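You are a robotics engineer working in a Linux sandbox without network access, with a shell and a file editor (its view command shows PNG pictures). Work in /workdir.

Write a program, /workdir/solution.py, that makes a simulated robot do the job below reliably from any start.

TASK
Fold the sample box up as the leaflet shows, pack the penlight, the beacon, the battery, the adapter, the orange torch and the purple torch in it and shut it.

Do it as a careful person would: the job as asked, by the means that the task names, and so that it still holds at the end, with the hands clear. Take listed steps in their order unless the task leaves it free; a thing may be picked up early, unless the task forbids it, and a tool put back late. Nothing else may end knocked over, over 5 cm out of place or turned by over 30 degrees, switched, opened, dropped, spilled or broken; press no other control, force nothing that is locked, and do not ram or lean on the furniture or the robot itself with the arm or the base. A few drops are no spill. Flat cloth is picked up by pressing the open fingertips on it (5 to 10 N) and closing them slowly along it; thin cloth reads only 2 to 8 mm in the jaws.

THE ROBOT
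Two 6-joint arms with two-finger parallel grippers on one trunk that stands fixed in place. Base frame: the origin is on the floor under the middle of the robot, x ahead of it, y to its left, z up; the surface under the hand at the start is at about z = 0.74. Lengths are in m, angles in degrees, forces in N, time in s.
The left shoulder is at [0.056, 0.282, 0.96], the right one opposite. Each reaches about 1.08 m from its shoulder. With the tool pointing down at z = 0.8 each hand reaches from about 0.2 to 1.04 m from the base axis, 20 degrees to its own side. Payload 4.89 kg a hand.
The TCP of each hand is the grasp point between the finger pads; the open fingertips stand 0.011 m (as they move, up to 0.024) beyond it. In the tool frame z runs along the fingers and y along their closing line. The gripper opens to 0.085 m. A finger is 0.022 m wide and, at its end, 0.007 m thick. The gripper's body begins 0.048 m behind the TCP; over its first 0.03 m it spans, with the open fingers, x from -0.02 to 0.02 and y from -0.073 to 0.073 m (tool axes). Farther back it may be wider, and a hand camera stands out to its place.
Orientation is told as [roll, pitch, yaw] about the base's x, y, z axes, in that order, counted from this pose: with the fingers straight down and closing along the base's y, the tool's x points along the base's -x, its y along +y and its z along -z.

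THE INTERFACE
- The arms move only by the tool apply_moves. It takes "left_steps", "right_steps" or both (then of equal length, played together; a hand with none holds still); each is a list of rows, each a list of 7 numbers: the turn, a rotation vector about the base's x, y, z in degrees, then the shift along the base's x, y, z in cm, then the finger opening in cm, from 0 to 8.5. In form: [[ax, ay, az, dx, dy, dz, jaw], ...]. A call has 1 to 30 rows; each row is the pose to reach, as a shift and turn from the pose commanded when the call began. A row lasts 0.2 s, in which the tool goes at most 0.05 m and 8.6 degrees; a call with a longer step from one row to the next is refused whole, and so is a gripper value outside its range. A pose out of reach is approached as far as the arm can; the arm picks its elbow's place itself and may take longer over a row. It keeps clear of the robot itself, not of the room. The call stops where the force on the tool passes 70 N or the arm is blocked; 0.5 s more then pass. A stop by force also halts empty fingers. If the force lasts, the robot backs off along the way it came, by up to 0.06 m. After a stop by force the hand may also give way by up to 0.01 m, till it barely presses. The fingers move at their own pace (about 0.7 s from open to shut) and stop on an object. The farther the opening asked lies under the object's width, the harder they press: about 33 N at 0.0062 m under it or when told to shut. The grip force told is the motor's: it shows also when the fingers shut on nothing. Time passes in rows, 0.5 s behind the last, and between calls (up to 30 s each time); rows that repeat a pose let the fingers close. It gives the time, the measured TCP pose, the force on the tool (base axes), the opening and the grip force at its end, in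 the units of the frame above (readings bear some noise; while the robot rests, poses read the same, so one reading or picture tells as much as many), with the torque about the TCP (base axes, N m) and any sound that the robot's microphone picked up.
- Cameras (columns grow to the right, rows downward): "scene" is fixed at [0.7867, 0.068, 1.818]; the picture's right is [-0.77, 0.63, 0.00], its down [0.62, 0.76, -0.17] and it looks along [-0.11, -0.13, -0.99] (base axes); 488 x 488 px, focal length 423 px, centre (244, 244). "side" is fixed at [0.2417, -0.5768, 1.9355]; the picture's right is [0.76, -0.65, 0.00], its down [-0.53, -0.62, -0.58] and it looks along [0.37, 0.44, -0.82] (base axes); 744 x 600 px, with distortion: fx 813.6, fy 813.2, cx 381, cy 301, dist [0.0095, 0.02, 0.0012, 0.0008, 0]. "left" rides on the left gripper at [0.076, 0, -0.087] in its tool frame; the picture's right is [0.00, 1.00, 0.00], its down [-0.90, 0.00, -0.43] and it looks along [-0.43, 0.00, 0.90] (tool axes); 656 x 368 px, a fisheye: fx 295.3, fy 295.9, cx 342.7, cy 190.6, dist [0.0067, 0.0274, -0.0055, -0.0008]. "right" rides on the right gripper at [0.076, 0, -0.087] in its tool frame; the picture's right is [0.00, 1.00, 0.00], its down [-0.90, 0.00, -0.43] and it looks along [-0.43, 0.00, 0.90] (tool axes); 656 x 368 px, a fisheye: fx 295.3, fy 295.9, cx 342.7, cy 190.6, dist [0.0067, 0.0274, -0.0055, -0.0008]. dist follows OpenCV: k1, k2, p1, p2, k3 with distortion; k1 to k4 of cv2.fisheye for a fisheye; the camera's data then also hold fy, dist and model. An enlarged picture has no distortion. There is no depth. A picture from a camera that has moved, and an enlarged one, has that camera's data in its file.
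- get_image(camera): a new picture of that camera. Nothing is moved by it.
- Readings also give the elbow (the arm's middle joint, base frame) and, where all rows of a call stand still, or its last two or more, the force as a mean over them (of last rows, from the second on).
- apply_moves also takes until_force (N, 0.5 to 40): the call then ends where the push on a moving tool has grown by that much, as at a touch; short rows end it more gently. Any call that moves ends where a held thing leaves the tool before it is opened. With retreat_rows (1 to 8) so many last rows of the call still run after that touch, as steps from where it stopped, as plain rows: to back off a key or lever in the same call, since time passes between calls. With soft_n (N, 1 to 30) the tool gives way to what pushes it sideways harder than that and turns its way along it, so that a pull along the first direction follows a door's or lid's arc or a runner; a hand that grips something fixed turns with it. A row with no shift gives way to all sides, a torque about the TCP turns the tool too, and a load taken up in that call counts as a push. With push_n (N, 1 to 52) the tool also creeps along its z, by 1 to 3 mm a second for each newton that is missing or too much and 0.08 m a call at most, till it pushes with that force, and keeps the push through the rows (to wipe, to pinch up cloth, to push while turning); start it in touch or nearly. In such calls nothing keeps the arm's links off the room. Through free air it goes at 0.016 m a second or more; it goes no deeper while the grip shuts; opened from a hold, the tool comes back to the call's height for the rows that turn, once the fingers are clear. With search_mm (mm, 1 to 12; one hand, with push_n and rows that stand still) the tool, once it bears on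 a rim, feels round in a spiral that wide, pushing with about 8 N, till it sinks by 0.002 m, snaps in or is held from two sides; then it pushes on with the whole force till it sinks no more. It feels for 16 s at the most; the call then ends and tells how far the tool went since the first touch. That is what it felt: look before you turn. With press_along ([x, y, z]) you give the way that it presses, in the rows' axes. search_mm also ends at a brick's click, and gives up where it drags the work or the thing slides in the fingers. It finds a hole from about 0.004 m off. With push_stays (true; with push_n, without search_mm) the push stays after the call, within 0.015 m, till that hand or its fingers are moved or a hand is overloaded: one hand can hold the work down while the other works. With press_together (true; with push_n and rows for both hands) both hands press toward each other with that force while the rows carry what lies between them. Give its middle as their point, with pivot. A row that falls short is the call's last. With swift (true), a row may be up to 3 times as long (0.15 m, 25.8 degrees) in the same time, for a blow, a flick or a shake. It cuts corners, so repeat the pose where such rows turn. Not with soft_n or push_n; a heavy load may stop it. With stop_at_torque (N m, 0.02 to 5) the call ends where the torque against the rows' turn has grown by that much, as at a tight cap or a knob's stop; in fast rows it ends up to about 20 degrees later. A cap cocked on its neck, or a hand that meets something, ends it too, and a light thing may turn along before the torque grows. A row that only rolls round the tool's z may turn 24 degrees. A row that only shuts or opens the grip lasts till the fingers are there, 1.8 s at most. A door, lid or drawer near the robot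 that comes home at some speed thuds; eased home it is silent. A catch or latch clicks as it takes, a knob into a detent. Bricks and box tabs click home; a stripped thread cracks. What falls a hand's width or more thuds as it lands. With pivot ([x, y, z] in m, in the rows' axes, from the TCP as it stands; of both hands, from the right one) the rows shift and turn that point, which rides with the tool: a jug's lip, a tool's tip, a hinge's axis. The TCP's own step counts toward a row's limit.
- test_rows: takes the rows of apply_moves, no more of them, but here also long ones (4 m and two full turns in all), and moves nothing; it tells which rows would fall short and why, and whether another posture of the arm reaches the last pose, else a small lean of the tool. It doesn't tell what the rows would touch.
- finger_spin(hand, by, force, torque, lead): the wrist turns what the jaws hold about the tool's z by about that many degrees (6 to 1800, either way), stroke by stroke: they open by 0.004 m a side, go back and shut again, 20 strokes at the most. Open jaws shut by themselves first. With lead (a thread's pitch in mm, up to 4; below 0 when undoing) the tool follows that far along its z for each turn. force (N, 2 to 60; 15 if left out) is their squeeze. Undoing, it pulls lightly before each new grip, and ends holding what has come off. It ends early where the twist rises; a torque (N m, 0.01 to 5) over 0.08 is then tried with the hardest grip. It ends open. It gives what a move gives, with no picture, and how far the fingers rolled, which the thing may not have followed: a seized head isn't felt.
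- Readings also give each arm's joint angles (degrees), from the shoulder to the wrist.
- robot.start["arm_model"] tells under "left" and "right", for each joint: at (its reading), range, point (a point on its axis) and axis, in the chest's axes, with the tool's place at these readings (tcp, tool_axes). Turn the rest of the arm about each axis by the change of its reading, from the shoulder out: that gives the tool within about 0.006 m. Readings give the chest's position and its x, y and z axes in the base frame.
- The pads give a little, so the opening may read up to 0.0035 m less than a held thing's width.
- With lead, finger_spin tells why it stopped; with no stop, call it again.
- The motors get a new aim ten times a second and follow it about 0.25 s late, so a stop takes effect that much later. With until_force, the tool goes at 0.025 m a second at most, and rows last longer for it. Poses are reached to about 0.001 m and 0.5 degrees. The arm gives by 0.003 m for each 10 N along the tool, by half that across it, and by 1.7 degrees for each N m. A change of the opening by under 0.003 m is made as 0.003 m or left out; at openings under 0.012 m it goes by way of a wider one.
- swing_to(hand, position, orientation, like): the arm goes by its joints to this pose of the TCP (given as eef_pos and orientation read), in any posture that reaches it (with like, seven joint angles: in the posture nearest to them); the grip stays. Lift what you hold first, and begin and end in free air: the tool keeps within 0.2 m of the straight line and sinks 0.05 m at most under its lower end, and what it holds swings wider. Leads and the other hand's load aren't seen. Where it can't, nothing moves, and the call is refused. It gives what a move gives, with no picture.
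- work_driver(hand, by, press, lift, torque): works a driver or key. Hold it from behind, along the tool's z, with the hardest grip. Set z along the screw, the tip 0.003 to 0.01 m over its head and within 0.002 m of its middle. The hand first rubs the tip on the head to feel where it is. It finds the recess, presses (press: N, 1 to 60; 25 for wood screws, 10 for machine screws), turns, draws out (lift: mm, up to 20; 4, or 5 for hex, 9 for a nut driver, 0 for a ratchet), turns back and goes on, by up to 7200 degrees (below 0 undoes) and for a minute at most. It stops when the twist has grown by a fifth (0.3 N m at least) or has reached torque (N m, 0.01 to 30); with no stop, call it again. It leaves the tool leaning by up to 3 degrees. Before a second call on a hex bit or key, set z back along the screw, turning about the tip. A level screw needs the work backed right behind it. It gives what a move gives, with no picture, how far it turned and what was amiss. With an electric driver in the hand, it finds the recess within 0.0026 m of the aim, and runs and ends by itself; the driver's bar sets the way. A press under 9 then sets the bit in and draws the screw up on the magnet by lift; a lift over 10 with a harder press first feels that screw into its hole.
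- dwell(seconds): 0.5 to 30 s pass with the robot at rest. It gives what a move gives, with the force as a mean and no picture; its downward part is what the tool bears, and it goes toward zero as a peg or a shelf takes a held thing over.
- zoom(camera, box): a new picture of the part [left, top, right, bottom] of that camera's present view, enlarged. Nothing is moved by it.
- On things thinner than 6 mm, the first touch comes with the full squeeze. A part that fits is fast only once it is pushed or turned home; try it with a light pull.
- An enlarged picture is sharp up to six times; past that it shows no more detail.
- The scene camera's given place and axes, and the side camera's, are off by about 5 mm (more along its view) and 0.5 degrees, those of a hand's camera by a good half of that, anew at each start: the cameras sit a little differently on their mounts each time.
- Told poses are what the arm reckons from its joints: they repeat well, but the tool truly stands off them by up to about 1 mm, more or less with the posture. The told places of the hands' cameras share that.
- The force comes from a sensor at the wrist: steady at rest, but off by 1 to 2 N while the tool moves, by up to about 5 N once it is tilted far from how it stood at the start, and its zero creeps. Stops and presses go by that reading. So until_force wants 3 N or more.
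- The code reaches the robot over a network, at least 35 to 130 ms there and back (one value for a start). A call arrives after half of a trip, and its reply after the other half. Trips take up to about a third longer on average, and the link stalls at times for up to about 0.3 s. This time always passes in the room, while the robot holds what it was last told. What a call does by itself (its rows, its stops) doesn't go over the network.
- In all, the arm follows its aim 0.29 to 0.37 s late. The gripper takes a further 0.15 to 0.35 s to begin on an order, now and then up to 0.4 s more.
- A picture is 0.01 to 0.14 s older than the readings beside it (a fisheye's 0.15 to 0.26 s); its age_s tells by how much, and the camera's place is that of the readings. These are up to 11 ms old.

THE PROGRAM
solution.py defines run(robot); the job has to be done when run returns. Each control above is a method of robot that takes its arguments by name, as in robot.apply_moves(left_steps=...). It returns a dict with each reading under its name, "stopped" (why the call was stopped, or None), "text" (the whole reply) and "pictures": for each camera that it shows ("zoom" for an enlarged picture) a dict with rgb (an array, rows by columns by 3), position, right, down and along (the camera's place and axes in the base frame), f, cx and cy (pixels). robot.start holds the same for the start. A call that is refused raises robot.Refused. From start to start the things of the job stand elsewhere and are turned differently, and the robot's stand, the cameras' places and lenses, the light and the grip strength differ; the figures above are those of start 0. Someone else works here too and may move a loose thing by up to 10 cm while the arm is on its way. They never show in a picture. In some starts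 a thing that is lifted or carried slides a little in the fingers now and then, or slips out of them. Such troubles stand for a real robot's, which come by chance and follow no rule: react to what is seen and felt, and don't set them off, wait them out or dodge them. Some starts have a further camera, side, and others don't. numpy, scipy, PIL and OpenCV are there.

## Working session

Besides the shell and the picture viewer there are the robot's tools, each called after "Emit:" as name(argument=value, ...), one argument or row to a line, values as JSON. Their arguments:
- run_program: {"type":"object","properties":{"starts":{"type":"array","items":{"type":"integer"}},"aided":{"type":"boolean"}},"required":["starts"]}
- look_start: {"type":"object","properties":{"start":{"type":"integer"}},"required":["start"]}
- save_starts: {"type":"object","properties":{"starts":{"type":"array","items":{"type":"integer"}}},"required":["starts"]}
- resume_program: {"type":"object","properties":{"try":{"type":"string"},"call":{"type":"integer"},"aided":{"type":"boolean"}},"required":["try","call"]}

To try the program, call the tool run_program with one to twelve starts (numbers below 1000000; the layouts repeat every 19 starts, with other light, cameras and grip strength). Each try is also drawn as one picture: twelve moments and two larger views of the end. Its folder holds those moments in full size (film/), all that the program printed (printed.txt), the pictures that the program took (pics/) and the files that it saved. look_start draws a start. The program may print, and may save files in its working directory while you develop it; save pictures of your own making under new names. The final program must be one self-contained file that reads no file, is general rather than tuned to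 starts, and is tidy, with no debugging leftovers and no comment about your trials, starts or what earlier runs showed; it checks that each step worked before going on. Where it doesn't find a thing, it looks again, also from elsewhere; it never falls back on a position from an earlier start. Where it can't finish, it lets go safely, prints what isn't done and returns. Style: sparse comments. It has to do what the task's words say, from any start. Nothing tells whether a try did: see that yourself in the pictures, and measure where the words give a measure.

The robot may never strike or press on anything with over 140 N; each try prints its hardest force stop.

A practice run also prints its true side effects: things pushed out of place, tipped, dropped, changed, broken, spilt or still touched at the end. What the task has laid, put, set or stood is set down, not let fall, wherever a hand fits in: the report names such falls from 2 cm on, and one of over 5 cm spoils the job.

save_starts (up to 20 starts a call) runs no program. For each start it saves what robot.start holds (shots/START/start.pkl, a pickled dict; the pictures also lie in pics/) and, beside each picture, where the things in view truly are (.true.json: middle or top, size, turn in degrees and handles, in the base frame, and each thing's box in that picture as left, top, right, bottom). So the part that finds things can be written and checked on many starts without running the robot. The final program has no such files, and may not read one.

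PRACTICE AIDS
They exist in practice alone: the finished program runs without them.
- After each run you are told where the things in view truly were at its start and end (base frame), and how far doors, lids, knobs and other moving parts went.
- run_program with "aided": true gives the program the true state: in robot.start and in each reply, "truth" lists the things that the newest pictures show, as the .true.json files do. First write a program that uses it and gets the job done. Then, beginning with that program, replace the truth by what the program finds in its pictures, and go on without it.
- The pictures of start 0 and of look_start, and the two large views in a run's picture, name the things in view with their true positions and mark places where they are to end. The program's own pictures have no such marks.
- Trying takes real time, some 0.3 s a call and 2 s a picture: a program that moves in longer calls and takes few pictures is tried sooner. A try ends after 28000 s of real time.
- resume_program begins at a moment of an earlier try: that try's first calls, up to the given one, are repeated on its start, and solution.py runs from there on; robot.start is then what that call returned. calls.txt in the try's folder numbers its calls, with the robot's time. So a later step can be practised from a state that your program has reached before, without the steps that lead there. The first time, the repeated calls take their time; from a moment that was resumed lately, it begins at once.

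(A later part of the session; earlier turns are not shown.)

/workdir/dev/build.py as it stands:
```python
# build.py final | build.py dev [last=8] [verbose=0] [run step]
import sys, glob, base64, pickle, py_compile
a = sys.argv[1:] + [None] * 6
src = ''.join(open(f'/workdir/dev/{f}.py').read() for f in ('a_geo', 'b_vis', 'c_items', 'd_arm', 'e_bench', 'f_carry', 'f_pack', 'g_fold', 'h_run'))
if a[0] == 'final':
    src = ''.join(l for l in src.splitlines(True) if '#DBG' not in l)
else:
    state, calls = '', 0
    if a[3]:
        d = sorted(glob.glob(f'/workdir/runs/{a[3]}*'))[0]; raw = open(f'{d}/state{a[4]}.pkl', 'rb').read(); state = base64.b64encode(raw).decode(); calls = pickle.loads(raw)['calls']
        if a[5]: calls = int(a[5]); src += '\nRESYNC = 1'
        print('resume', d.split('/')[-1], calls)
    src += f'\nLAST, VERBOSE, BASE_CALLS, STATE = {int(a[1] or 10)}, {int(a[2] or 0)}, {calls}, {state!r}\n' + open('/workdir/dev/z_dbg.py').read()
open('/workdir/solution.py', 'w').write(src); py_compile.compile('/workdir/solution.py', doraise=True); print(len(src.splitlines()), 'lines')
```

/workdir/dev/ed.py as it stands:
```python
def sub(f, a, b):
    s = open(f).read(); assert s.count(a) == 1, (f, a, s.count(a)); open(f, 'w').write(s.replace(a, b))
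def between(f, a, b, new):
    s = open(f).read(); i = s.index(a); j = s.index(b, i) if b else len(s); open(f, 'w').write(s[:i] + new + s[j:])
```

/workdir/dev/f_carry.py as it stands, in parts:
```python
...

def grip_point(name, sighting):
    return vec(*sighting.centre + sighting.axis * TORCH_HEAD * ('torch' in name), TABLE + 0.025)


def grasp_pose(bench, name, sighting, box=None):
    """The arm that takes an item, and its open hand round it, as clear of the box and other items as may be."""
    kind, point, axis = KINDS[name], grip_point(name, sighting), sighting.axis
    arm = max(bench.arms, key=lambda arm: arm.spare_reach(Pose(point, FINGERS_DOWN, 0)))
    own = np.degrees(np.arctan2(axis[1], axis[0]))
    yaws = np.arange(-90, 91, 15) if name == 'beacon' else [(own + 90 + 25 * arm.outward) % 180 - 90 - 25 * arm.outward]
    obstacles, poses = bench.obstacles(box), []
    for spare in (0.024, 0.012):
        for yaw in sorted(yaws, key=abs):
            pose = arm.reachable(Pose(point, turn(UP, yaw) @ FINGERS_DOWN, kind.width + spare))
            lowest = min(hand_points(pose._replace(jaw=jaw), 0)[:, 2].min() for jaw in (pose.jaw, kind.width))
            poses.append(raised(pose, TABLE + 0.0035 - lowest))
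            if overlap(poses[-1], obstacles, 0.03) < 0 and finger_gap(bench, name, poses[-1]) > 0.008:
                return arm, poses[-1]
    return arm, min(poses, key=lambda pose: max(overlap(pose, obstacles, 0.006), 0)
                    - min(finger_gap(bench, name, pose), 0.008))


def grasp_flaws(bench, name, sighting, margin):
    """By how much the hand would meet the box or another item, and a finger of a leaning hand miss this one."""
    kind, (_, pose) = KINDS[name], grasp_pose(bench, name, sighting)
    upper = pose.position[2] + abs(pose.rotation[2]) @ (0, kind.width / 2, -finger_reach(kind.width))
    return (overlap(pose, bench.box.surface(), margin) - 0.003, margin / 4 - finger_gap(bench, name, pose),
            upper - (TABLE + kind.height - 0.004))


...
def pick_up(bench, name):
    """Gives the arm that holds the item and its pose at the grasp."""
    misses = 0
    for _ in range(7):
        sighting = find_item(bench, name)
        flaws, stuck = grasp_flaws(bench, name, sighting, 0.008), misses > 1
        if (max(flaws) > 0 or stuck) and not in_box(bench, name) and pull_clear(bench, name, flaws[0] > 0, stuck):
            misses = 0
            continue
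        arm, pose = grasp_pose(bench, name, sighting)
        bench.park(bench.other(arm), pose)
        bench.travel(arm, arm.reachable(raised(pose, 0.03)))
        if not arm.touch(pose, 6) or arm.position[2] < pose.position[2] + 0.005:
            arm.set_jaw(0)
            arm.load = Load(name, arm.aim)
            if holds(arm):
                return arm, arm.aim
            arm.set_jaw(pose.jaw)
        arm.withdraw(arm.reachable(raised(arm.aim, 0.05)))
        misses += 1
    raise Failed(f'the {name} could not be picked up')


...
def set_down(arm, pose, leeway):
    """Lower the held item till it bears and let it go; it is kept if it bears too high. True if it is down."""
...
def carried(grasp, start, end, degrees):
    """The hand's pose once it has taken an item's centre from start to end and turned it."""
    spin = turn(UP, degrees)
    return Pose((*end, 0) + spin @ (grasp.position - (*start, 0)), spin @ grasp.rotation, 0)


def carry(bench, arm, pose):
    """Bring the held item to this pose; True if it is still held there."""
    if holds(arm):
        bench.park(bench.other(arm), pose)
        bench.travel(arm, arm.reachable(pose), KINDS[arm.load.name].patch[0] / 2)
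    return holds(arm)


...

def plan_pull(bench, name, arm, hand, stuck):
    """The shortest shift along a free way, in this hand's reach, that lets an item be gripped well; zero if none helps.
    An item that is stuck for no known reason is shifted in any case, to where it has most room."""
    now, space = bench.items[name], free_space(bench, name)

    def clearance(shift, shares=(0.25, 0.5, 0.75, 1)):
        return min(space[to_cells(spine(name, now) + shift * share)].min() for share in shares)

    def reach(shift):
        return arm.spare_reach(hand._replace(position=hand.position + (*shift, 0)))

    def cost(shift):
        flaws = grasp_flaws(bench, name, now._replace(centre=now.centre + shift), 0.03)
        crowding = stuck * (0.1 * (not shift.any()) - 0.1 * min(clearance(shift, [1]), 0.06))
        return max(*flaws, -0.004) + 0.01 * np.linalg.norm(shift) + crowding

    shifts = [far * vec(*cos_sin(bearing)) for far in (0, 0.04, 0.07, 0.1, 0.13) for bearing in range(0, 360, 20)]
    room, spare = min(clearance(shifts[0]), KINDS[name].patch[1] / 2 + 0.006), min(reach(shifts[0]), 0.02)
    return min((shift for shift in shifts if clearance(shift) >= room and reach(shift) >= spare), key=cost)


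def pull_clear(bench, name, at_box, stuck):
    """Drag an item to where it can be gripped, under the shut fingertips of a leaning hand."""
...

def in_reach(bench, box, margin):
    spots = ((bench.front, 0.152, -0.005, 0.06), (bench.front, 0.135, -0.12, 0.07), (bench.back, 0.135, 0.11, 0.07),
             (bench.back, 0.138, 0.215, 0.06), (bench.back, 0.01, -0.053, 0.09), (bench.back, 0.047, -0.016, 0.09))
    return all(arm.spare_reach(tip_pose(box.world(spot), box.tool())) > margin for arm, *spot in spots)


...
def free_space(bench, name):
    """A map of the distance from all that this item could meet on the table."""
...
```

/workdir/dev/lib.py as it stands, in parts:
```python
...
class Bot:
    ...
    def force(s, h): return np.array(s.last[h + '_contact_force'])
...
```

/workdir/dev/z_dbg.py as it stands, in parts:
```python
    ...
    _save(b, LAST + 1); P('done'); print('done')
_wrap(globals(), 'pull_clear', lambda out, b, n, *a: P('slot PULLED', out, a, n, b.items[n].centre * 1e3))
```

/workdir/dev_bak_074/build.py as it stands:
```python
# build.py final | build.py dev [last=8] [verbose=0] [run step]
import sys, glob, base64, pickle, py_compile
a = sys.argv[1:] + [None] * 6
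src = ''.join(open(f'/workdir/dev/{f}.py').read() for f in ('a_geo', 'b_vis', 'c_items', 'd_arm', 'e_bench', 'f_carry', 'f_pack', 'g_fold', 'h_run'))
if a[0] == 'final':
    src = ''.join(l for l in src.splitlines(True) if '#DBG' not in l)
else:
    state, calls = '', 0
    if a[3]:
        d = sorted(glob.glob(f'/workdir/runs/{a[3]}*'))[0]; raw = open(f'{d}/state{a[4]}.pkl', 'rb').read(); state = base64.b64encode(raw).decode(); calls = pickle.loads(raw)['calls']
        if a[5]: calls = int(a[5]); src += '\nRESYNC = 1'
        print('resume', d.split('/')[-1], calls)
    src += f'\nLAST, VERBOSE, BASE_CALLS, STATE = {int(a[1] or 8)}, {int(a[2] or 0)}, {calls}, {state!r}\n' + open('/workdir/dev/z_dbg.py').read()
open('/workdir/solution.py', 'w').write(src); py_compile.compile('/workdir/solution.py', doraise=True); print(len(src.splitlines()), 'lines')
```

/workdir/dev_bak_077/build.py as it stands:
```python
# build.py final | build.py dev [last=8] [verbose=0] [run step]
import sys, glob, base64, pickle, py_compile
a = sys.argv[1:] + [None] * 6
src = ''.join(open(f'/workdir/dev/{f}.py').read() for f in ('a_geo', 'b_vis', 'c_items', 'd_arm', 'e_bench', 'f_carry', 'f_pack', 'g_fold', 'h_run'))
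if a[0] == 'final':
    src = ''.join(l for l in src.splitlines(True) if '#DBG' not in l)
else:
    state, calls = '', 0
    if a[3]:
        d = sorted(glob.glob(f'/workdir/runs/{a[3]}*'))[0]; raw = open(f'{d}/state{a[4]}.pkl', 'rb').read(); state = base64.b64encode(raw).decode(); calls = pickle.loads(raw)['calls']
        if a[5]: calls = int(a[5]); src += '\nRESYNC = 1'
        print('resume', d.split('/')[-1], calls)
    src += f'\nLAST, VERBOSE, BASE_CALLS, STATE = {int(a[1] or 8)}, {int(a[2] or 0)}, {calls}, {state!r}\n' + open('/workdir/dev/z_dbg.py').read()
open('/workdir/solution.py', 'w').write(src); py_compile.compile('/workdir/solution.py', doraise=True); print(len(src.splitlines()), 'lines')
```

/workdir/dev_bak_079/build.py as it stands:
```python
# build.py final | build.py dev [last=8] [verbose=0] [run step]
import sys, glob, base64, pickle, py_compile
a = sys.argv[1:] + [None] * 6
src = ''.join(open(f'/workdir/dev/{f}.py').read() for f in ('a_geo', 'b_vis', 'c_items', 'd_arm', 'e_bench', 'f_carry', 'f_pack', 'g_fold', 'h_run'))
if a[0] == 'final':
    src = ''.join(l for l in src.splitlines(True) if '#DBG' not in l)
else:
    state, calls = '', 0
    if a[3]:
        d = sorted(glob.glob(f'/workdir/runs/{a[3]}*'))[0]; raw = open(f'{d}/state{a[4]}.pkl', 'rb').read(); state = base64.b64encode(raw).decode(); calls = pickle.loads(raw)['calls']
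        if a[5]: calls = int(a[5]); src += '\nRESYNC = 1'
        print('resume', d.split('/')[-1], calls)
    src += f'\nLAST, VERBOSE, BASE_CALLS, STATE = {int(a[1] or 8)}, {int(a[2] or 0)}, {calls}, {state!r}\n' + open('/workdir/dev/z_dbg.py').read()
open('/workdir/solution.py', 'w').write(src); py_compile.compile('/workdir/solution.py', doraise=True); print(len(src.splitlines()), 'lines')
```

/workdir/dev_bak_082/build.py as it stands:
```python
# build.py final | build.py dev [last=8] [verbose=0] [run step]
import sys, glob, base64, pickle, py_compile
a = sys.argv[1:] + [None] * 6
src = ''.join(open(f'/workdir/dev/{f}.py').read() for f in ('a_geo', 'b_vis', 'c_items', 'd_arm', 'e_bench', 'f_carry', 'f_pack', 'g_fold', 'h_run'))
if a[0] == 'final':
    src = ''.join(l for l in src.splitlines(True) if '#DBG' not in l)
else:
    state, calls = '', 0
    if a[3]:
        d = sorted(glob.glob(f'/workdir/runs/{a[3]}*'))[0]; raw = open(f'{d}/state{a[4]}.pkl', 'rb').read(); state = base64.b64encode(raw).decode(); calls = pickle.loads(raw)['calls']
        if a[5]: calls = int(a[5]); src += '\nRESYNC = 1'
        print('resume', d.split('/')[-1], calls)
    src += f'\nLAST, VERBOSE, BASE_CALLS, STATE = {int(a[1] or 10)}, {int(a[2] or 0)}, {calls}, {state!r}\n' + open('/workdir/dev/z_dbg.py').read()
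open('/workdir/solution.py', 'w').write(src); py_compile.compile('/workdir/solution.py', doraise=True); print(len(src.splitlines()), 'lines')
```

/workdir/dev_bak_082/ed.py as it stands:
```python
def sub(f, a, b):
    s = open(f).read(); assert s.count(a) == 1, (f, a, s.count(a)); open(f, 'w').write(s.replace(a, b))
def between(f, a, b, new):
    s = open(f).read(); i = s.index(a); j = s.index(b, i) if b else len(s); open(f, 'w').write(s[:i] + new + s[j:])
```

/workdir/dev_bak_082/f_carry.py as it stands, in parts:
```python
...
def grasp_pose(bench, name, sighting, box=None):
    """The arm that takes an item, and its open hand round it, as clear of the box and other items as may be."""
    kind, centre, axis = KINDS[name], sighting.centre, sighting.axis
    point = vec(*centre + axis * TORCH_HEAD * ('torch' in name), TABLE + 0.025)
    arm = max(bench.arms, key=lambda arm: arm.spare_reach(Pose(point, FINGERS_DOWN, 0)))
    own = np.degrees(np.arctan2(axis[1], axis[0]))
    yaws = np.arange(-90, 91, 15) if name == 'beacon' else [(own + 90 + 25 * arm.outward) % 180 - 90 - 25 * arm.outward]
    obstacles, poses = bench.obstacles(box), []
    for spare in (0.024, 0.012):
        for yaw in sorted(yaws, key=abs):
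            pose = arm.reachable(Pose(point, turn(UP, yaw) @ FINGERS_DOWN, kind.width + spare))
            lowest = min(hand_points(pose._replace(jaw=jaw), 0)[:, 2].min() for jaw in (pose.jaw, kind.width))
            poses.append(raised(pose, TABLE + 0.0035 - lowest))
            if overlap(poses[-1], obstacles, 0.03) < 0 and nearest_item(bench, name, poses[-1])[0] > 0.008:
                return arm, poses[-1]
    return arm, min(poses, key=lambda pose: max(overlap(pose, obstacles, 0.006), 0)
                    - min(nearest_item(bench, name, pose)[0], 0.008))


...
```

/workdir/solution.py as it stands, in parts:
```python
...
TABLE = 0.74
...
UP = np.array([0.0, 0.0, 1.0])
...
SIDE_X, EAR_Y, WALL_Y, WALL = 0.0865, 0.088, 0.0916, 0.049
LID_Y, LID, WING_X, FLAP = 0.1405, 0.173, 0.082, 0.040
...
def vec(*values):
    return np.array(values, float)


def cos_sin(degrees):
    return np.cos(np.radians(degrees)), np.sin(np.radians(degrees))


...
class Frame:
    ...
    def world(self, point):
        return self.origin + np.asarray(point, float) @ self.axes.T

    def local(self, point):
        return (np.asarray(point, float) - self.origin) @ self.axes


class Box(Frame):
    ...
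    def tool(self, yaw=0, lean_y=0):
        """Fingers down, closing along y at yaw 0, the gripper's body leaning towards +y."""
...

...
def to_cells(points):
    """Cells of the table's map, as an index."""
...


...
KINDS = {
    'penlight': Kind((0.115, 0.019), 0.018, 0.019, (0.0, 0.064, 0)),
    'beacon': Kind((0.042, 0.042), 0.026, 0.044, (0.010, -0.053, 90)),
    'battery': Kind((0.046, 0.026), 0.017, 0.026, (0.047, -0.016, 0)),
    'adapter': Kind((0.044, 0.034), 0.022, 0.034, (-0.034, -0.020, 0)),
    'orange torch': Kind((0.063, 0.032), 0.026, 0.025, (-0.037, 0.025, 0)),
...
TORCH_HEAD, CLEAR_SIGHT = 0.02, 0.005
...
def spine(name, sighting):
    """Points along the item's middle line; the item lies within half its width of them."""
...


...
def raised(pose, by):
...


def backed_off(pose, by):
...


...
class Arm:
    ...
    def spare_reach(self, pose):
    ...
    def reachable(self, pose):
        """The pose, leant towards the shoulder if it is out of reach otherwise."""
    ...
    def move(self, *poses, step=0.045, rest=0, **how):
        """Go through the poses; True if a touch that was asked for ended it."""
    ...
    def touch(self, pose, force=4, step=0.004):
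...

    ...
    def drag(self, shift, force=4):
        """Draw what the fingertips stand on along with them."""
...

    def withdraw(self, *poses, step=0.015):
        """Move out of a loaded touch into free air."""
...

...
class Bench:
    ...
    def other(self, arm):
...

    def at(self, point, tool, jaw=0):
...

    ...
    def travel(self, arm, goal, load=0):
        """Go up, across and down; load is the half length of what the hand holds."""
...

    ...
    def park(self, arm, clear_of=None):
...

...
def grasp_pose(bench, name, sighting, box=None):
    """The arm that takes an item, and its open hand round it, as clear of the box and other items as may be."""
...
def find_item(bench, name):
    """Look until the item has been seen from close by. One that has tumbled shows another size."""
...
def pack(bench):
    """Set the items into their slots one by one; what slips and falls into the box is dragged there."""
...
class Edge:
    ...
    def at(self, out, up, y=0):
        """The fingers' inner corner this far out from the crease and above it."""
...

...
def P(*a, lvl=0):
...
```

```bash
cd /workdir/runs/090_start86; grep "DRAG\|push_n\|FAIL" log.txt | cut -c1-230; ls pics | tail -8 | tr '\n' ' '
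```

```text
[306 664s]   mv r 5 tip [ -74.7 -238.9   22. ] f [-0.4  2.2  3.9] j18 push_n press_along
[307 666s]   mv r 9 tip [ -77.7 -199.6   20.8] f [ 0.1 -0.3 -0.6] j18 push_n press_along
[314 673s] DRAG orange torch 0 0.04 0.7 0 moved [ 0.7 -1.8] turn 2
[318 681s]   mv r 5 tip [ -73.4 -241.3   22.7] f [-0.4  1.3  2.9] j18 push_n press_along
[319 684s]   mv r 9 tip [ -69.2 -280.    24.6] f [-0.8  3.9  5.7] j18 push_n press_along
[323 688s] DRAG orange torch 0 -0.04 0.7 0 moved [  1.4 -27.2] turn 4
[327 696s]   mv r 5 tip [ -68.7 -268.3   22.8] f [0.3 1.5 3.3] j18 push_n press_along
[328 699s]   mv r 11 tip [-118.9 -270.3   18.9] f [ 0.   0.3 -0.2] j18 push_n press_along
[335 706s] DRAG orange torch -0.05 0 0.7 0 moved [-9.8 -1.1] turn 9
[339 714s]   mv r 5 tip [ -78.4 -269.4   22.3] f [-0.4  2.   3.8] j18 push_n press_along
[340 717s]   mv r 11 tip [ -29.5 -259.6   23.5] f [ 0.5 -0.2 -0.4] j22 push_n press_along
[347 724s] DRAG orange torch 0.05 0 0.7 0 moved [16.1  0.9] turn 0
[351 732s]   mv r 5 tip [ -63.2 -266.    25.2] f [-0.3  0.5  4.2] j17 push_n press_along
[352 735s]   mv r 9 tip [ -97.9 -242.7   28.9] f [ 1.7 -1.   6.2] j17 push_n press_along
[359 742s] DRAG orange torch -0.03 0.03 0.7 -25 moved [-5.9  7.2] turn 0
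[363 750s]   mv r 5 tip [ -70.8 -259.8   25.3] f [-0.6  0.5  3.3] j17 push_n press_along
[364 753s]   mv r 9 tip [ -35.6 -283.    21.2] f [-0.6  1.2  0.2] j17 push_n press_along
[371 760s] DRAG orange torch 0.03 -0.03 0.7 -25 moved [ 2.6 -1.4] turn 0
[375 768s]   mv r 5 tip [ -68.  -260.1   23. ] f [0.3 1.7 2.8] j14 push_n press_along
[376 771s]   mv r 11 tip [-117.6 -270.6   18.9] f [ 0.8  0.4 -0.9] j14 push_n press_along
[383 778s] DRAG orange torch -0.05 0 0.55 0 moved [-7.3 -2.7] turn 0
[387 786s]   mv r 5 tip [ -74.4 -264.6   23.6] f [-0.9  1.4  3.7] j14 push_n press_along
[388 788s]   mv r 8 tip [ -81.8 -225.6   23.2] f [ 0.4  0.1 -0.7] j14 push_n press_along
[395 795s] DRAG orange torch 0 0.04 0.55 0 moved [ 1.6 -0.1] turn 0
431_right.json 431_right.png 434_right.json 434_right.png 443_right.json 443_right.png 446_right.json 446_right.png 
```

```bash
cd /workdir/dev; cat > inj2.py <<'EOF'
def _push(b, name, sh, lean, mode):
    now = b.items[name]; arm, pose = grasp_pose(b, name, now)
    if lean > 0: arm = b.front; lean = -lean
    u = sh / np.linalg.norm(sh); lead = u * (0.033 * abs(u @ now.axis) + 0.016 * abs(np.cross((*u, 0), (*now.axis, 0))[2]) + 0.017)
    x, y, _ = b.box.local((*now.centre - lead, TABLE))
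    top = b.at((x, y, 0.042), b.box.tool(0, lean))
    b.park(b.other(arm), top); b.travel(arm, backed_off(top, 0.03)); start = arm.aim
    blocked, unloaded = arm.touch(top, 8), arm.force[2]
    if not blocked and arm.touch(raised(top, -0.046)):
        if mode == 'f': arm.drag((*sh + u * 0.006, 0), max(1, unloaded + 4))
        else:
            arm.move(raised(arm.aim, 0.004)); P('DRAG touched', arm.touch(arm.aim._replace(position=arm.aim.position + (*sh + u * 0.006, 0)), 10), arm.force)
        b.items[name] = now._replace(centre=now.centre + sh)
    arm.withdraw(backed_off(arm.aim, 0.03), start, step=0.025)
def _pack(b):
    for name, moves in (('orange torch', ((0, .04, 0, 'f'), (0, -.04, 0, 'f'), (-.05, 0, 0, 'f'), (.05, 0, 0, 'f'), (0, .04, 0, 'p'), (0, -.04, 0, 'p'), (-.07, 0, 58, 'f'), (.07, 0, 58, 'f'), (-.03, .03, 0, 'f'))),):
        me = find_item(b, name)
        for a, c, lean, mode in moves:
            sh = me.axis * a + vec(-me.axis[1], me.axis[0]) * c
            _push(b, name, sh, lean, mode)
            new = find_item(b, name); d = new.centre - me.centre
            P('DRAG', name, a, c, lean, mode, 'moved', vec(d @ me.axis, d @ vec(-me.axis[1], me.axis[0])) * 1e3, 'turn %.0f' % np.degrees(np.arccos(abs(new.axis @ me.axis))))
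            me = new
STEPS = STEPS[:9] + (('packing', _pack, ()),) + STEPS[10:]
EOF
python3 build.py dev 9 1 082_start86 9; cat inj2.py >> ../solution.py
```

```text
resume 082_start86 299
1747 lines
```

Emit:
resume_program(
  try="082_start86",
  call=299,
  aided=true,
)

```text
start 86: the program ran to its end; ended at 977 s after 192 calls; force stops 0; side effects: sample orange on the floor; picture: runs/091_start86/film.png
truly, at the start (base frame, m): sample box middle [0.75, -0.064, 0.741], turned -11.0 degrees; penlight middle [0.787, 0.436, 0.749], turned 111.0 degrees; sample box inside top [0.75, -0.063, 0.743], turned -11.0 degrees; beacon middle [0.677, 0.442, 0.753], turned -161.0 degrees; battery middle [0.908, 0.336, 0.748], turned 71.0 degrees; adapter middle [0.953, 0.0, 0.751], turned -143.0 degrees; torch middle [0.6, -0.267, 0.751], turned -11.0 degrees; torch middle [0.71, -0.289, 0.751], turned -16.0 degrees; sample box left lid wing middle [0.693, 0.181, 0.741], turned to 0.0 degrees (shut 90.0, open 0.0); sample box left front ear middle [0.619, -0.159, 0.741], turned to -0.0 degrees (shut 90.0, open 0.0); sample box lid flap middle [0.812, 0.264, 0.741], turned to 0.0 degrees (shut 90.0, open 0.0); sample box lid middle [0.792, 0.159, 0.741], turned to 0.0 degrees (shut 90.0, open 0.0); sample box left back ear middle [0.662, 0.07, 0.741], turned to 0.0 degrees (shut 90.0, open 0.0); sample box inner wall middle [0.718, -0.233, 0.741], turned to 0.0 degrees (shut 90.0, open 0.0); sample box wall top middle [0.723, -0.206, 0.741], turned to -0.0 degrees (shut 90.0, open 0.0); sample box front wall middle [0.728, -0.179, 0.741], turned to -0.0 degrees (shut 90.0, open 0.0)
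truly, at the end (base frame, m): sample box middle [0.724, -0.046, 0.741], turned -11.0 degrees; penlight middle [0.787, 0.436, 0.749], turned 111.0 degrees; sample box inside top [0.724, -0.044, 0.743], turned -11.0 degrees; beacon middle [0.677, 0.442, 0.753], turned -161.0 degrees; battery middle [0.908, 0.336, 0.748], turned 71.0 degrees; adapter middle [0.9, -0.014, 0.751], turned -143.0 degrees; torch middle [0.378, -0.36, 0.011], turned -65.0 degrees; torch middle [0.715, -0.319, 0.751], turned -15.0 degrees; sample box lid flap middle [0.777, 0.223, 0.894], turned to 43.8 degrees (shut 90.0, open 0.0); sample box lid middle [0.763, 0.151, 0.823], turned to -1.2 degrees (shut 90.0, open 0.0); sample box right lid wing middle [0.841, 0.127, 0.84], turned to 91.7 degrees (shut 90.0, open 0.0); sample box left lid wing middle [0.682, 0.158, 0.84], turned to 93.8 degrees (shut 90.0, open 0.0); sample box wall top middle [0.707, -0.132, 0.791], turned to 87.8 degrees (shut 90.0, open 0.0); sample box front wall middle [0.706, -0.136, 0.766], turned to 89.4 degrees (shut 90.0, open 0.0); sample box inner wall middle [0.707, -0.129, 0.767], turned to 91.4 degrees (shut 90.0, open 0.0); sample box right front ear middle [0.763, -0.143, 0.766], turned to 89.6 degrees (shut 90.0, open 0.0)
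truly, parts that move: sample box left lid wing turns from 90 (shut) to 0 (open) degrees: 0 at the start, 0 to 93.8 on the way, 93.8 at the end; sample box left front ear turns from 90 (shut) to 0 (open) degrees: -0 at the start, -0 to 89.6 on the way, 89.6 at the end; sample box lid flap turns from 90 (shut) to 0 (open) degrees: 0 at the start, 0 to 43.8 on the way, 43.8 at the end; sample box lid turns from 90 (shut) to 0 (open) degrees: 0 at the start, -1.2 to 0 on the way, -1.2 at the end; sample box left back ear turns from 90 (shut) to 0 (open) degrees: 0 at the start, 0 to 92.6 on the way, 92.6 at the end; sample box inner wall turns from 90 (shut) to 0 (open) degrees: 0 at the start, 0 to 91.4 on the way, 91.4 at the end; sample box wall top turns from 90 (shut) to 0 (open) degrees: -0 at the start, -0 to 87.8 on the way, 87.8 at the end; sample box front wall turns from 90 (shut) to 0 (open) degrees: -0 at the start, -0 to 89.4 on the way, 89.4 at the end
Trouble: the orange torch is not to be seen
Trouble: the orange torch is not to be seen
Trouble: the orange torch is not to be seen
FAILED packing
```

```bash
cd /workdir/runs/091_start86; grep "DRAG\|push_n\|FAIL" log.txt | cut -c1-230
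```

```text
[306 665s]   mv r 5 tip [ -79.2 -274.5    0.9] f [-0.6 -0.   2.6] j0 push_n press_along
[307 668s]   mv r 10 tip [ -72.9 -229.6    0.9] f [-1.6 -2.2  3. ] j0 push_n press_along
[311 672s] DRAG orange torch 0 0.04 0 f moved [-4.2 45.9] turn 12
[315 682s]   mv r 5 tip [ -75.9 -163.3    0.9] f [-1.4 -0.6  4.6] j0 push_n press_along
[316 684s]   mv r 10 tip [ -72.2 -207.5    1. ] f [-1.6  4.4  4.6] j0 push_n press_along
[320 689s] DRAG orange torch 0 -0.04 0 f moved [  1.1 -39.3] turn 18
[324 698s]   mv r 5 tip [ -22.5 -216.1    1. ] f [-2.4  0.   4.3] j0 push_n press_along
[325 701s]   mv r 12 tip [ -73.8 -237.7    1. ] f [1.5 1.7 3.3] j0 push_n press_along
[329 706s] DRAG orange torch -0.05 0 0 f moved [-47.9   4.2] turn 11
[336 718s] DRAG orange torch 0.05 0 0 f moved [ 0.6 -0.3] turn 0
[341 729s] DRAG touched False [ 0.3  0.6 -0.7]
[345 734s] DRAG orange torch 0 0.04 0 p moved [ 2.4 45.5] turn 2
[350 745s] DRAG touched False [ 0.5  1.2 -0.2]
[354 750s] DRAG orange torch 0 -0.04 0 p moved [ -0.1 -38.5] turn 16
[358 760s]   mv r 5 tip [ -69.8 -221.4    6.2] f [0.5 2.6 4.1] j0 push_n press_along
[359 764s]   mv r 16 tip [-138.3 -254.1    6.1] f [2.  1.3 4.7] j0 push_n press_along
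[399 831s] FAILED the orange torch is not to be seen ['_pack:1768', 'g:1667', 'find_item:863']
[443 902s] FAILED the orange torch is not to be seen ['_pack:1764', 'g:1667', 'find_item:863']
[487 971s] FAILED the orange torch is not to be seen ['_pack:1764', 'g:1667', 'find_item:863']
```

```bash
cd /workdir/dev
cat > /tmp/p.py <<'EOF'
from ed import *
sub('f_carry.py', '''def grip_point(name, sighting):
    return vec(*sighting.centre + sighting.axis * TORCH_HEAD * ('torch' in name), TABLE + 0.025)


''', '')
sub('f_carry.py', '''    kind, point, axis = KINDS[name], grip_point(name, sighting), sighting.axis
''', '''    kind, centre, axis = KINDS[name], sighting.centre, sighting.axis
    point = vec(*centre + axis * TORCH_HEAD * ('torch' in name), TABLE + 0.025)
''')
between('f_carry.py', 'def plan_pull(', 'def in_reach(', '''def run_up(name, sighting, shift):
    """From where the fingertips come down to the item's middle: a torch would not follow them, so it is pushed."""
    way = shift / (np.linalg.norm(shift) + 1e-9)
    return way * (0.033 + 0.02 * abs(way @ sighting.axis)) * ('torch' in name)


def plan_nudge(bench, name, arm, hand, stuck):
    """The shortest shift along a free way that lets an item be gripped well; zero if none helps and it isn't stuck."""
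    now, space = bench.items[name], free_space(bench, name)

    def clearance(shift, shares=(0.25, 0.5, 0.75, 1)):
        return min(space[to_cells(spine(name, now) + shift * share)].min() for share in shares)

    def reach(shift):
        return arm.spare_reach(hand._replace(position=hand.position + (*shift, 0)))

    def feasible(shift):
        lead = run_up(name, now, shift)
        if lead.any() and (space[to_cells(now.centre - lead)] < 0.012 or lead @ hand.rotation[:2, 2] < -0.012):
            return False
        return (clearance(shift) >= min(clearance(0 * shift), KINDS[name].patch[1] / 2 + 0.012)
                and reach(shift) >= min(reach(0 * shift), 0.02) and reach(-lead) >= min(reach(0 * shift), 0))

    def cost(shift):
        flaws = grasp_flaws(bench, name, now._replace(centre=now.centre + shift), 0.03)
        effort = 0.01 * np.linalg.norm(shift) if shift.any() else 0.1 * stuck
        return max(*flaws, -0.004) + effort - 0.05 * min(clearance(shift, [1]), 0.05)

    shifts = (far * vec(*cos_sin(bearing)) for far in (0, 0.04, 0.07, 0.1, 0.13, 0.17) for bearing in range(0, 360, 10))
    return min(filter(feasible, shifts), key=cost)


def nudge_clear(bench, name, at_box, stuck):
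    """Drag or push an item to where it can be gripped, with shut fingertips; the hand leans away from the box."""
    now = bench.items[name]
    x, y, _ = bench.box.local((*now.centre, TABLE))
    arm, lean = grasp_pose(bench, name, now)[0], 0
    if at_box and y > LID_Y:
        arm, lean, y = bench.back, 58, y - 0.008
    elif at_box:
        arm, lean, y = bench.front, -25, y + 0.008
        x = np.copysign(max(abs(x), 0.106), x) if y > -WALL_Y else x
    top = arm.reachable(bench.at((x, y, KINDS[name].height + 0.016), bench.box.tool(lean_y=lean)))
    shift = plan_nudge(bench, name, arm, top, stuck)
    if not shift.any():
        return False
    lead = run_up(name, now, shift)
    top = top._replace(position=top.position - (*lead, 0))
    bench.park(bench.other(arm), top)
    bench.travel(arm, arm.reachable(backed_off(top, 0.2 if at_box else 0.03)))
    start = arm.aim
    blocked, unloaded = arm.touch(top, 8), arm.force[2]
    if not blocked and arm.touch(raised(top, -0.046 if lead.any() else -0.024)):
        arm.drag((*shift + 0.15 * lead, 0), max(1, unloaded + 4))
        bench.items[name] = now._replace(centre=now.centre + shift)
    arm.withdraw(arm.reachable(backed_off(arm.aim, 0.04)), start, step=0.025)
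    return True


''')
sub('f_carry.py', 'pull_clear(bench, name, flaws[0] > 0, stuck)', 'nudge_clear(bench, name, flaws[0] > 0, stuck)')
sub('z_dbg.py', "'pull_clear'", "'nudge_clear'")
EOF
PYTHONPATH=. python3 /tmp/p.py; grep -n "pull_clear\|plan_pull" *.py; awk 'length>120 {print FILENAME": "FNR}' f_carry.py
cat > inj1.py <<'EOF'
_plan = plan_nudge
def _shove(b, name, to):
    """test only: bring an item to a place given in the box frame by pushes"""
    global plan_nudge
    for _ in range(3):
        me = find_item(b, name); sh = b.box.world((*to, 0))[:2] - me.centre
        if np.linalg.norm(sh) < 0.008: break
        plan_nudge = lambda *a: sh
        nudge_clear(b, name, b.box.local((*me.centre, TABLE))[1] > 0.14 or to[1] > 0.14, False); plan_nudge = _plan
    P('SHOVED', name, b.box.local((*find_item(b, name).centre, TABLE)) * 1e3)
def _lay(b, name, at, axis_deg):
    arm, grasp = pick_up(b, name); me = b.items[name]
    ax = b.box.axes[:2, :2] @ vec(*cos_sin(axis_deg)); spot = b.box.world((*at, 0))[:2]
    deg = (np.degrees(np.arctan2(*ax[::-1]) - np.arctan2(*me.axis[::-1])) + 90) % 180 - 90
    goal = carried(grasp, me.centre, spot, deg)
    if carry(b, arm, raised(goal, 0.03)) and set_down(arm, goal, 0.012): b.items[name] = me._replace(centre=spot, axis=ax)
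def _pack(b):
    if not hasattr(b, 'done'):
        b.done = 1
        SETUP(b)
        P('SET UP')
    pack(b)
def SETUP(b):
    _lay(b, 'orange torch', (0.0, -0.15), 0); _shove(b, 'orange torch', (0, -0.11))
    _lay(b, 'purple torch', (-0.16, 0.24), 0); _shove(b, 'purple torch', (-0.02, 0.24))
STEPS = STEPS[:9] + (('packing', _pack, ()),) + STEPS[10:]
EOF
python3 build.py dev 9 1 082_start86 9; cat inj1.py >> ../solution.py
```

```text
inj1.py:1:_plan = plan_pull
inj1.py:3:    global plan_pull
inj1.py:12:        plan_pull = lambda *a: -n * 0.03
inj1.py:13:        pull_clear(b, name, False, False); plan_pull = _plan
resume 082_start86 299
1757 lines
```

Emit:
resume_program(
  try="082_start86",
  call=299,
  aided=true,
)

```text
start 86: the program ran to its end; ended at 1065 s after 239 calls; force stops 3, the hardest at 70 N; side effects: none; picture: runs/092_start86/film.png
truly, at the start (base frame, m): sample box middle [0.75, -0.064, 0.741], turned -11.0 degrees; penlight middle [0.787, 0.436, 0.749], turned 111.0 degrees; sample box inside top [0.75, -0.063, 0.743], turned -11.0 degrees; beacon middle [0.677, 0.442, 0.753], turned -161.0 degrees; battery middle [0.908, 0.336, 0.748], turned 71.0 degrees; adapter middle [0.953, 0.0, 0.751], turned -143.0 degrees; torch middle [0.6, -0.267, 0.751], turned -11.0 degrees; torch middle [0.71, -0.289, 0.751], turned -16.0 degrees; sample box left lid wing middle [0.693, 0.181, 0.741], turned to 0.0 degrees (shut 90.0, open 0.0); sample box left front ear middle [0.619, -0.159, 0.741], turned to -0.0 degrees (shut 90.0, open 0.0); sample box lid flap middle [0.812, 0.264, 0.741], turned to 0.0 degrees (shut 90.0, open 0.0); sample box lid middle [0.792, 0.159, 0.741], turned to 0.0 degrees (shut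 90.0, open 0.0); sample box left back ear middle [0.662, 0.07, 0.741], turned to 0.0 degrees (shut 90.0, open 0.0); sample box inner wall middle [0.718, -0.233, 0.741], turned to 0.0 degrees (shut 90.0, open 0.0); sample box wall top middle [0.723, -0.206, 0.741], turned to -0.0 degrees (shut 90.0, open 0.0); sample box front wall middle [0.728, -0.179, 0.741], turned to -0.0 degrees (shut 90.0, open 0.0)
truly, at the end (base frame, m): sample box middle [0.757, -0.043, 0.741], turned -1.0 degrees; penlight middle [0.756, 0.022, 0.752], turned -180.0 degrees; sample box inside top [0.757, -0.041, 0.743], turned -1.0 degrees; beacon middle [0.769, -0.094, 0.756], turned 108.0 degrees; battery middle [0.8, -0.06, 0.751], turned 179.0 degrees; adapter middle [0.71, -0.063, 0.754], turned 178.0 degrees; torch middle [0.718, -0.017, 0.754], turned 2.0 degrees; torch middle [0.709, 0.201, 0.751], turned -26.0 degrees; sample box left lid wing middle [0.679, 0.154, 0.837], turned to 93.7 degrees (shut 90.0, open 0.0); sample box lid flap middle [0.762, 0.236, 0.888], turned to 43.7 degrees (shut 90.0, open 0.0); sample box lid middle [0.76, 0.16, 0.819], turned to -1.2 degrees (shut 90.0, open 0.0); sample box right lid wing middle [0.842, 0.151, 0.837], turned to 91.6 degrees (shut 90.0, open 0.0); sample box back wall middle [0.759, 0.069, 0.756], turned to 35.7 degrees (shut 90.0, open 0.0); sample box left back ear middle [0.699, 0.045, 0.766], turned to 92.6 degrees (shut 90.0, open 0.0); sample box right back ear middle [0.817, 0.042, 0.766], turned to 95.1 degrees (shut 90.0, open 0.0); sample box wall top middle [0.755, -0.131, 0.791], turned to 87.3 degrees (shut 90.0, open 0.0)
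truly, parts that move: sample box left lid wing turns from 90 (shut) to 0 (open) degrees: 0 at the start, 0 to 93.8 on the way, 93.7 at the end; sample box left front ear turns from 90 (shut) to 0 (open) degrees: -0 at the start, -0 to 89.6 on the way, 89.6 at the end; sample box lid flap turns from 90 (shut) to 0 (open) degrees: 0 at the start, 0 to 43.8 on the way, 43.7 at the end; sample box lid turns from 90 (shut) to 0 (open) degrees: 0 at the start, -1.2 to 0 on the way, -1.2 at the end; sample box left back ear turns from 90 (shut) to 0 (open) degrees: 0 at the start, 0 to 92.6 on the way, 92.6 at the end; sample box inner wall turns from 90 (shut) to 0 (open) degrees: 0 at the start, 0 to 91.8 on the way, 91.8 at the end; sample box wall top turns from 90 (shut) to 0 (open) degrees: -0 at the start, -0 to 87.8 on the way, 87.3 at the end; sample box front wall turns from 90 (shut) to 0 (open) degrees: -0 at the start, -0 to 89.4 on the way, 89.4 at the end
Trouble: the left arm stopped: stopped in row 10 (left hand): the force on the tool passed its limit at 70 N (the readings are from after the stop); the commanded pose is now the measured one
Trouble: the left arm stopped: stopped in row 8 (left hand): the force on the tool passed its limit at 70 N (the readings are from after the stop); the commanded pose is now the measured one
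Trouble: the left arm stopped: stopped in row 12 (left hand): the force on the tool passed its limit at 70 N (the readings are from after the stop); the commanded pose is now the measured one
FAILED packing
```

```bash
cd /workdir/runs/092_start86; grep -v "locate" log.txt | awk '!/  mv/ || /push_n/' | cut -c1-200
```

```text
[299 652s] == 9 packing
[302 656s] found orange torch [ 604.2 -268.3] err [ 4.2 -1.3] size [67.4 31.4] slant 0.35 doubt 0.6
[305 662s] picked orange torch right w25.9
[309 669s] set it True dz -0.6 w34.4
[312 672s] found orange torch [ 694.8 -191.6] err [4.8 1.4] size [66.4 31.3] slant 0.34 doubt 0.7
[316 681s]   mv r 5 tip [  -1.7 -184.6    1. ] f [-3.8  0.1  4.8] j0 push_n press_along
[317 684s]   mv r 9 tip [  -0.4 -141.2    0.9] f [-1.2 -3.9  4.9] j0 push_n press_along
[318 685s] slot PULLED True (False, False) orange torch [ 703.5 -153.7]
[321 688s] found orange torch [ 702.1 -149.9] err [4.1 2.1] size [66.7 31.9] slant 0.34 doubt 0.1
[324 690s] found orange torch [ 702.4 -149.8] err [4.4 2.2] size [66.7 31.8] slant 0.35 doubt 0.2
[324 690s] SHOVED orange torch [  -1.8 -106.5    0. ]
[327 694s] found purple torch [ 719.5 -318.6] err [4.5 0.4] size [69.7 32.3] slant 0.34 doubt 0.0
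[330 700s] picked purple torch right w25.9
[335 712s] set it True dz -0.1 w34.7
[339 721s] found purple torch [615.5 222.4] err [4.5 1.4] size [70.3 32.3] slant 0.33 doubt 0.0
[344 740s]   mv l 5 tip [-214.   233.8    6.4] f [ 0.9 -0.5  2.8] j0 push_n press_along
[345 743s] STOP stopped in row 10 (left hand): the force on the tool passed its limit at 70 N (the readings are from after the stop); the commanded pose is now the me [-176.8  253.4   18.8]
[345 743s]   mv l 30 tip [-176.7  233.9    6.3] f [ 2.  -0.5  0.3] j0 push_n press_along
[345 743s] FAILED the left arm stopped: stopped in row 10 (left hand): the force on the tool passed its limit at 70 N (the readings are from after the stop); the commanded pose is now the measured one
[361 762s] survey 
[365 770s] found penlight [790.1 432.9] err [ 3.1 -3.1] size [118.9  19.4] slant 0.35 doubt 0.0
[368 775s] picked penlight left w20.0
[377 790s] set it True dz 0.4 w28.8
[383 796s] survey pe pen[-3 65 12]
[386 802s] found beacon [678.9 441.3] err [ 1.9 -0.7] size [41.5 41.5] slant 0.34 doubt 0.5
[389 808s] picked beacon left w44.0
[399 824s] set it True dz -0.2 w53.1
[406 833s] survey pebe bea[ 10 -52  16]
[409 839s] found battery [906.8 331.1] err [-1.2 -4.9] size [45. 28.] slant 0.36 doubt 1.0
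[412 845s] picked battery left w26.4
[422 860s] set it True dz 0.6 w34.7
[429 868s] survey pebeba bat[ 41 -17  11]
[449 907s] found adapter [910.   -6.2] err [10.   7.8] size [44.6 34.3] slant 0.45 doubt 0.0
[452 912s] picked adapter right w33.9
[461 924s] set it True dz 1.7 w42.9
[467 930s] survey pebebaa ada[-49 -20  14]
[470 934s] found orange torch [ 702.2 -150.2] err [4.2 1.8] size [67.5 31.5] slant 0.34 doubt 0.5
[474 943s]   mv r 5 tip [ -53.2 -107.3   13. ] f [-0.8 -0.1  4.5] j0 push_n press_along
[475 950s]   mv r 30 tip [  94.9 -108.2    6.1] f [-4.1  1.6  5.1] j0 push_n press_along
[476 952s] slot PULLED True (np.False_, False) orange torch [ 840.  -179.3]
[479 956s] found orange torch [ 830.5 -198.2] err [ 4.5 -1.2] size [66.1 30.5] slant 0.32 doubt 1.5
[482 962s] picked orange torch right w25.9
[492 975s] set it True dz -0.9 w34.4
[498 981s] survey pebebaao ada[-47 -21  14] bat[ 42 -17  11] bea[ 12 -51  16] pen[-3 64 12] tor[-40  25  14]
[502 988s] found purple torch [646.1 214.5] err [5.1 0.5] size [73.5 33.8] slant 0.77 doubt 0.0
[507 1008s]   mv l 5 tip [-167.9  257.3    5.9] f [ 0.1 -0.8  2.6] j0 push_n press_along
[508 1011s] STOP stopped in row 8 (left hand): the force on the tool passed its limit at 70 N (the readings are from after the stop); the commanded pose is now the mea [-138.5  271.    18.5]
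[508 1011s]   mv l 30 tip [-138.3  251.5    6. ] f [-0.1  0.4 -1.5] j0 push_n press_along
[508 1011s] FAILED the left arm stopped: stopped in row 8 (left hand): the force on the tool passed its limit at 70 N (the readings are from after the stop); the commanded pose is now the measured one
[524 1030s] survey pebebaao
[528 1037s] found purple torch [670.6 208.4] err [ 5.6 -1.6] size [75.9 33.4] slant 0.80 doubt 0.0
[533 1056s]   mv l 5 tip [-141.7  250.6    6.3] f [-1.  -1.7  2.1] j0 push_n press_along
[534 1059s] STOP stopped in row 12 (left hand): the force on the tool passed its limit at 70 N (the readings are from after the stop); the commanded pose is now the me [-94.3 262.1  18.7]
[534 1059s]   mv l 30 tip [-94.2 242.5   6.2] f [-0.8 -0.6  1.1] j0 push_n press_along
[534 1059s] FAILED the left arm stopped: stopped in row 12 (left hand): the force on the tool passed its limit at 70 N (the readings are from after the stop); the commanded pose is now the measured on
```

```bash
cd /workdir/dev
cat > /tmp/p.py <<'EOF'
from ed import *
sub('f_carry.py', '''        flaws = grasp_flaws(bench, name, now._replace(centre=now.centre + shift), 0.03)
        effort = 0.01 * np.linalg.norm(shift) if shift.any() else 0.1 * stuck
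        return max(*flaws, -0.004) + effort - 0.05 * min(clearance(shift, [1]), 0.05)
''', '''        flaws = [max(grasp_flaws(bench, name, now._replace(centre=now.centre + shift), margin))
                 for margin in (0.014, 0.03)]
        effort = 0.01 * np.linalg.norm(shift) if shift.any() else 0.1 * stuck
        return np.clip(flaws, -0.004, 0.01).sum() + effort - 0.05 * min(clearance(shift, [1]), 0.05)
''')
sub('f_carry.py', '''        arm.drag((*shift + 0.15 * lead, 0), max(1, unloaded + 4))
''', '''        if lead.any():
            arm.move(raised(arm.aim, 0.005))
            arm.touch(arm.aim._replace(position=arm.aim.position + (*shift + 0.15 * lead, 0)), 10)
        else:
            arm.drag((*shift, 0), max(1, unloaded + 4))
''')
EOF
PYTHONPATH=. python3 /tmp/p.py; python3 build.py dev 9 1 082_start86 9; cat inj1.py >> ../solution.py
```

```text
resume 082_start86 299
1762 lines
```

Emit:
resume_program(
  try="082_start86",
  call=299,
  aided=true,
)

```text
start 86: the program ran to its end; ended at 1175 s after 276 calls; force stops 0; side effects: none; picture: runs/093_start86/film.png
truly, at the start (base frame, m): sample box middle [0.75, -0.064, 0.741], turned -11.0 degrees; penlight middle [0.787, 0.436, 0.749], turned 111.0 degrees; sample box inside top [0.75, -0.063, 0.743], turned -11.0 degrees; beacon middle [0.677, 0.442, 0.753], turned -161.0 degrees; battery middle [0.908, 0.336, 0.748], turned 71.0 degrees; adapter middle [0.953, 0.0, 0.751], turned -143.0 degrees; torch middle [0.6, -0.267, 0.751], turned -11.0 degrees; torch middle [0.71, -0.289, 0.751], turned -16.0 degrees; sample box left lid wing middle [0.693, 0.181, 0.741], turned to 0.0 degrees (shut 90.0, open 0.0); sample box left front ear middle [0.619, -0.159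, 0.741], turned to -0.0 degrees (shut 90.0, open 0.0); sample box lid flap middle [0.812, 0.264, 0.741], turned to 0.0 degrees (shut 90.0, open 0.0); sample box lid middle [0.792, 0.159, 0.741], turned to 0.0 degrees (shut 90.0, open 0.0); sample box left back ear middle [0.662, 0.07, 0.741], turned to 0.0 degrees (shut 90.0, open 0.0); sample box inner wall middle [0.718, -0.233, 0.741], turned to 0.0 degrees (shut 90.0, open 0.0); sample box wall top middle [0.723, -0.206, 0.741], turned to -0.0 degrees (shut 90.0, open 0.0); sample box front wall middle [0.728, -0.179, 0.741], turned to -0.0 degrees (shut 90.0, open 0.0)
truly, at the end (base frame, m): sample box middle [0.724, -0.046, 0.741], turned -11.0 degrees; penlight middle [0.736, 0.017, 0.753], turned 170.0 degrees; sample box inside top [0.724, -0.045, 0.743], turned -11.0 degrees; beacon middle [0.725, -0.099, 0.756], turned 98.0 degrees; battery middle [0.767, -0.074, 0.751], turned 167.0 degrees; adapter middle [0.673, -0.059, 0.754], turned 166.0 degrees; torch middle [0.688, -0.015, 0.754], turned -8.0 degrees; torch middle [0.762, -0.031, 0.754], turned -8.0 degrees; sample box right side middle [0.809, -0.063, 0.766], turned to 89.9 degrees (shut 90.0, open 0.0); sample box right back ear middle [0.798, 0.027, 0.766], turned to 95.1 degrees (shut 90.0, open 0.0); sample box right lid wing middle [0.839, 0.122, 0.844], turned to 91.7 degrees (shut 90.0, open 0.0); sample box wall top middle [0.707, -0.133, 0.791], turned to 87.7 degrees (shut 90.0, open 0.0); sample box inner wall middle [0.708, -0.129, 0.767], turned to 91.5 degrees (shut 90.0, open 0.0); sample box back wall middle [0.745, 0.062, 0.757], turned to 39.6 degrees (shut 90.0, open 0.0); sample box front wall middle [0.706, -0.136, 0.766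], turned to 89.4 degrees (shut 90.0, open 0.0); sample box lid middle [0.761, 0.147, 0.828], turned to -0.4 degrees (shut 90.0, open 0.0)
truly, parts that move: sample box left lid wing turns from 90 (shut) to 0 (open) degrees: 0 at the start, 0 to 93.8 on the way, 93.7 at the end; sample box left front ear turns from 90 (shut) to 0 (open) degrees: -0 at the start, -0 to 89.6 on the way, 89.6 at the end; sample box lid flap turns from 90 (shut) to 0 (open) degrees: 0 at the start, 0 to 43.8 on the way, 43.4 at the end; sample box lid turns from 90 (shut) to 0 (open) degrees: 0 at the start, -1.2 to 0.2 on the way, -0.4 at the end; sample box left back ear turns from 90 (shut) to 0 (open) degrees: 0 at the start, 0 to 92.6 on the way, 92.6 at the end; sample box inner wall turns from 90 (shut) to 0 (open) degrees: 0 at the start, 0 to 91.5 on the way, 91.5 at the end; sample box wall top turns from 90 (shut) to 0 (open) degrees: -0 at the start, -0 to 87.8 on the way, 87.7 at the end; sample box front wall turns from 90 (shut) to 0 (open) degrees: -0 at the start, -0 to 89.4 on the way, 89.4 at the end
done
```

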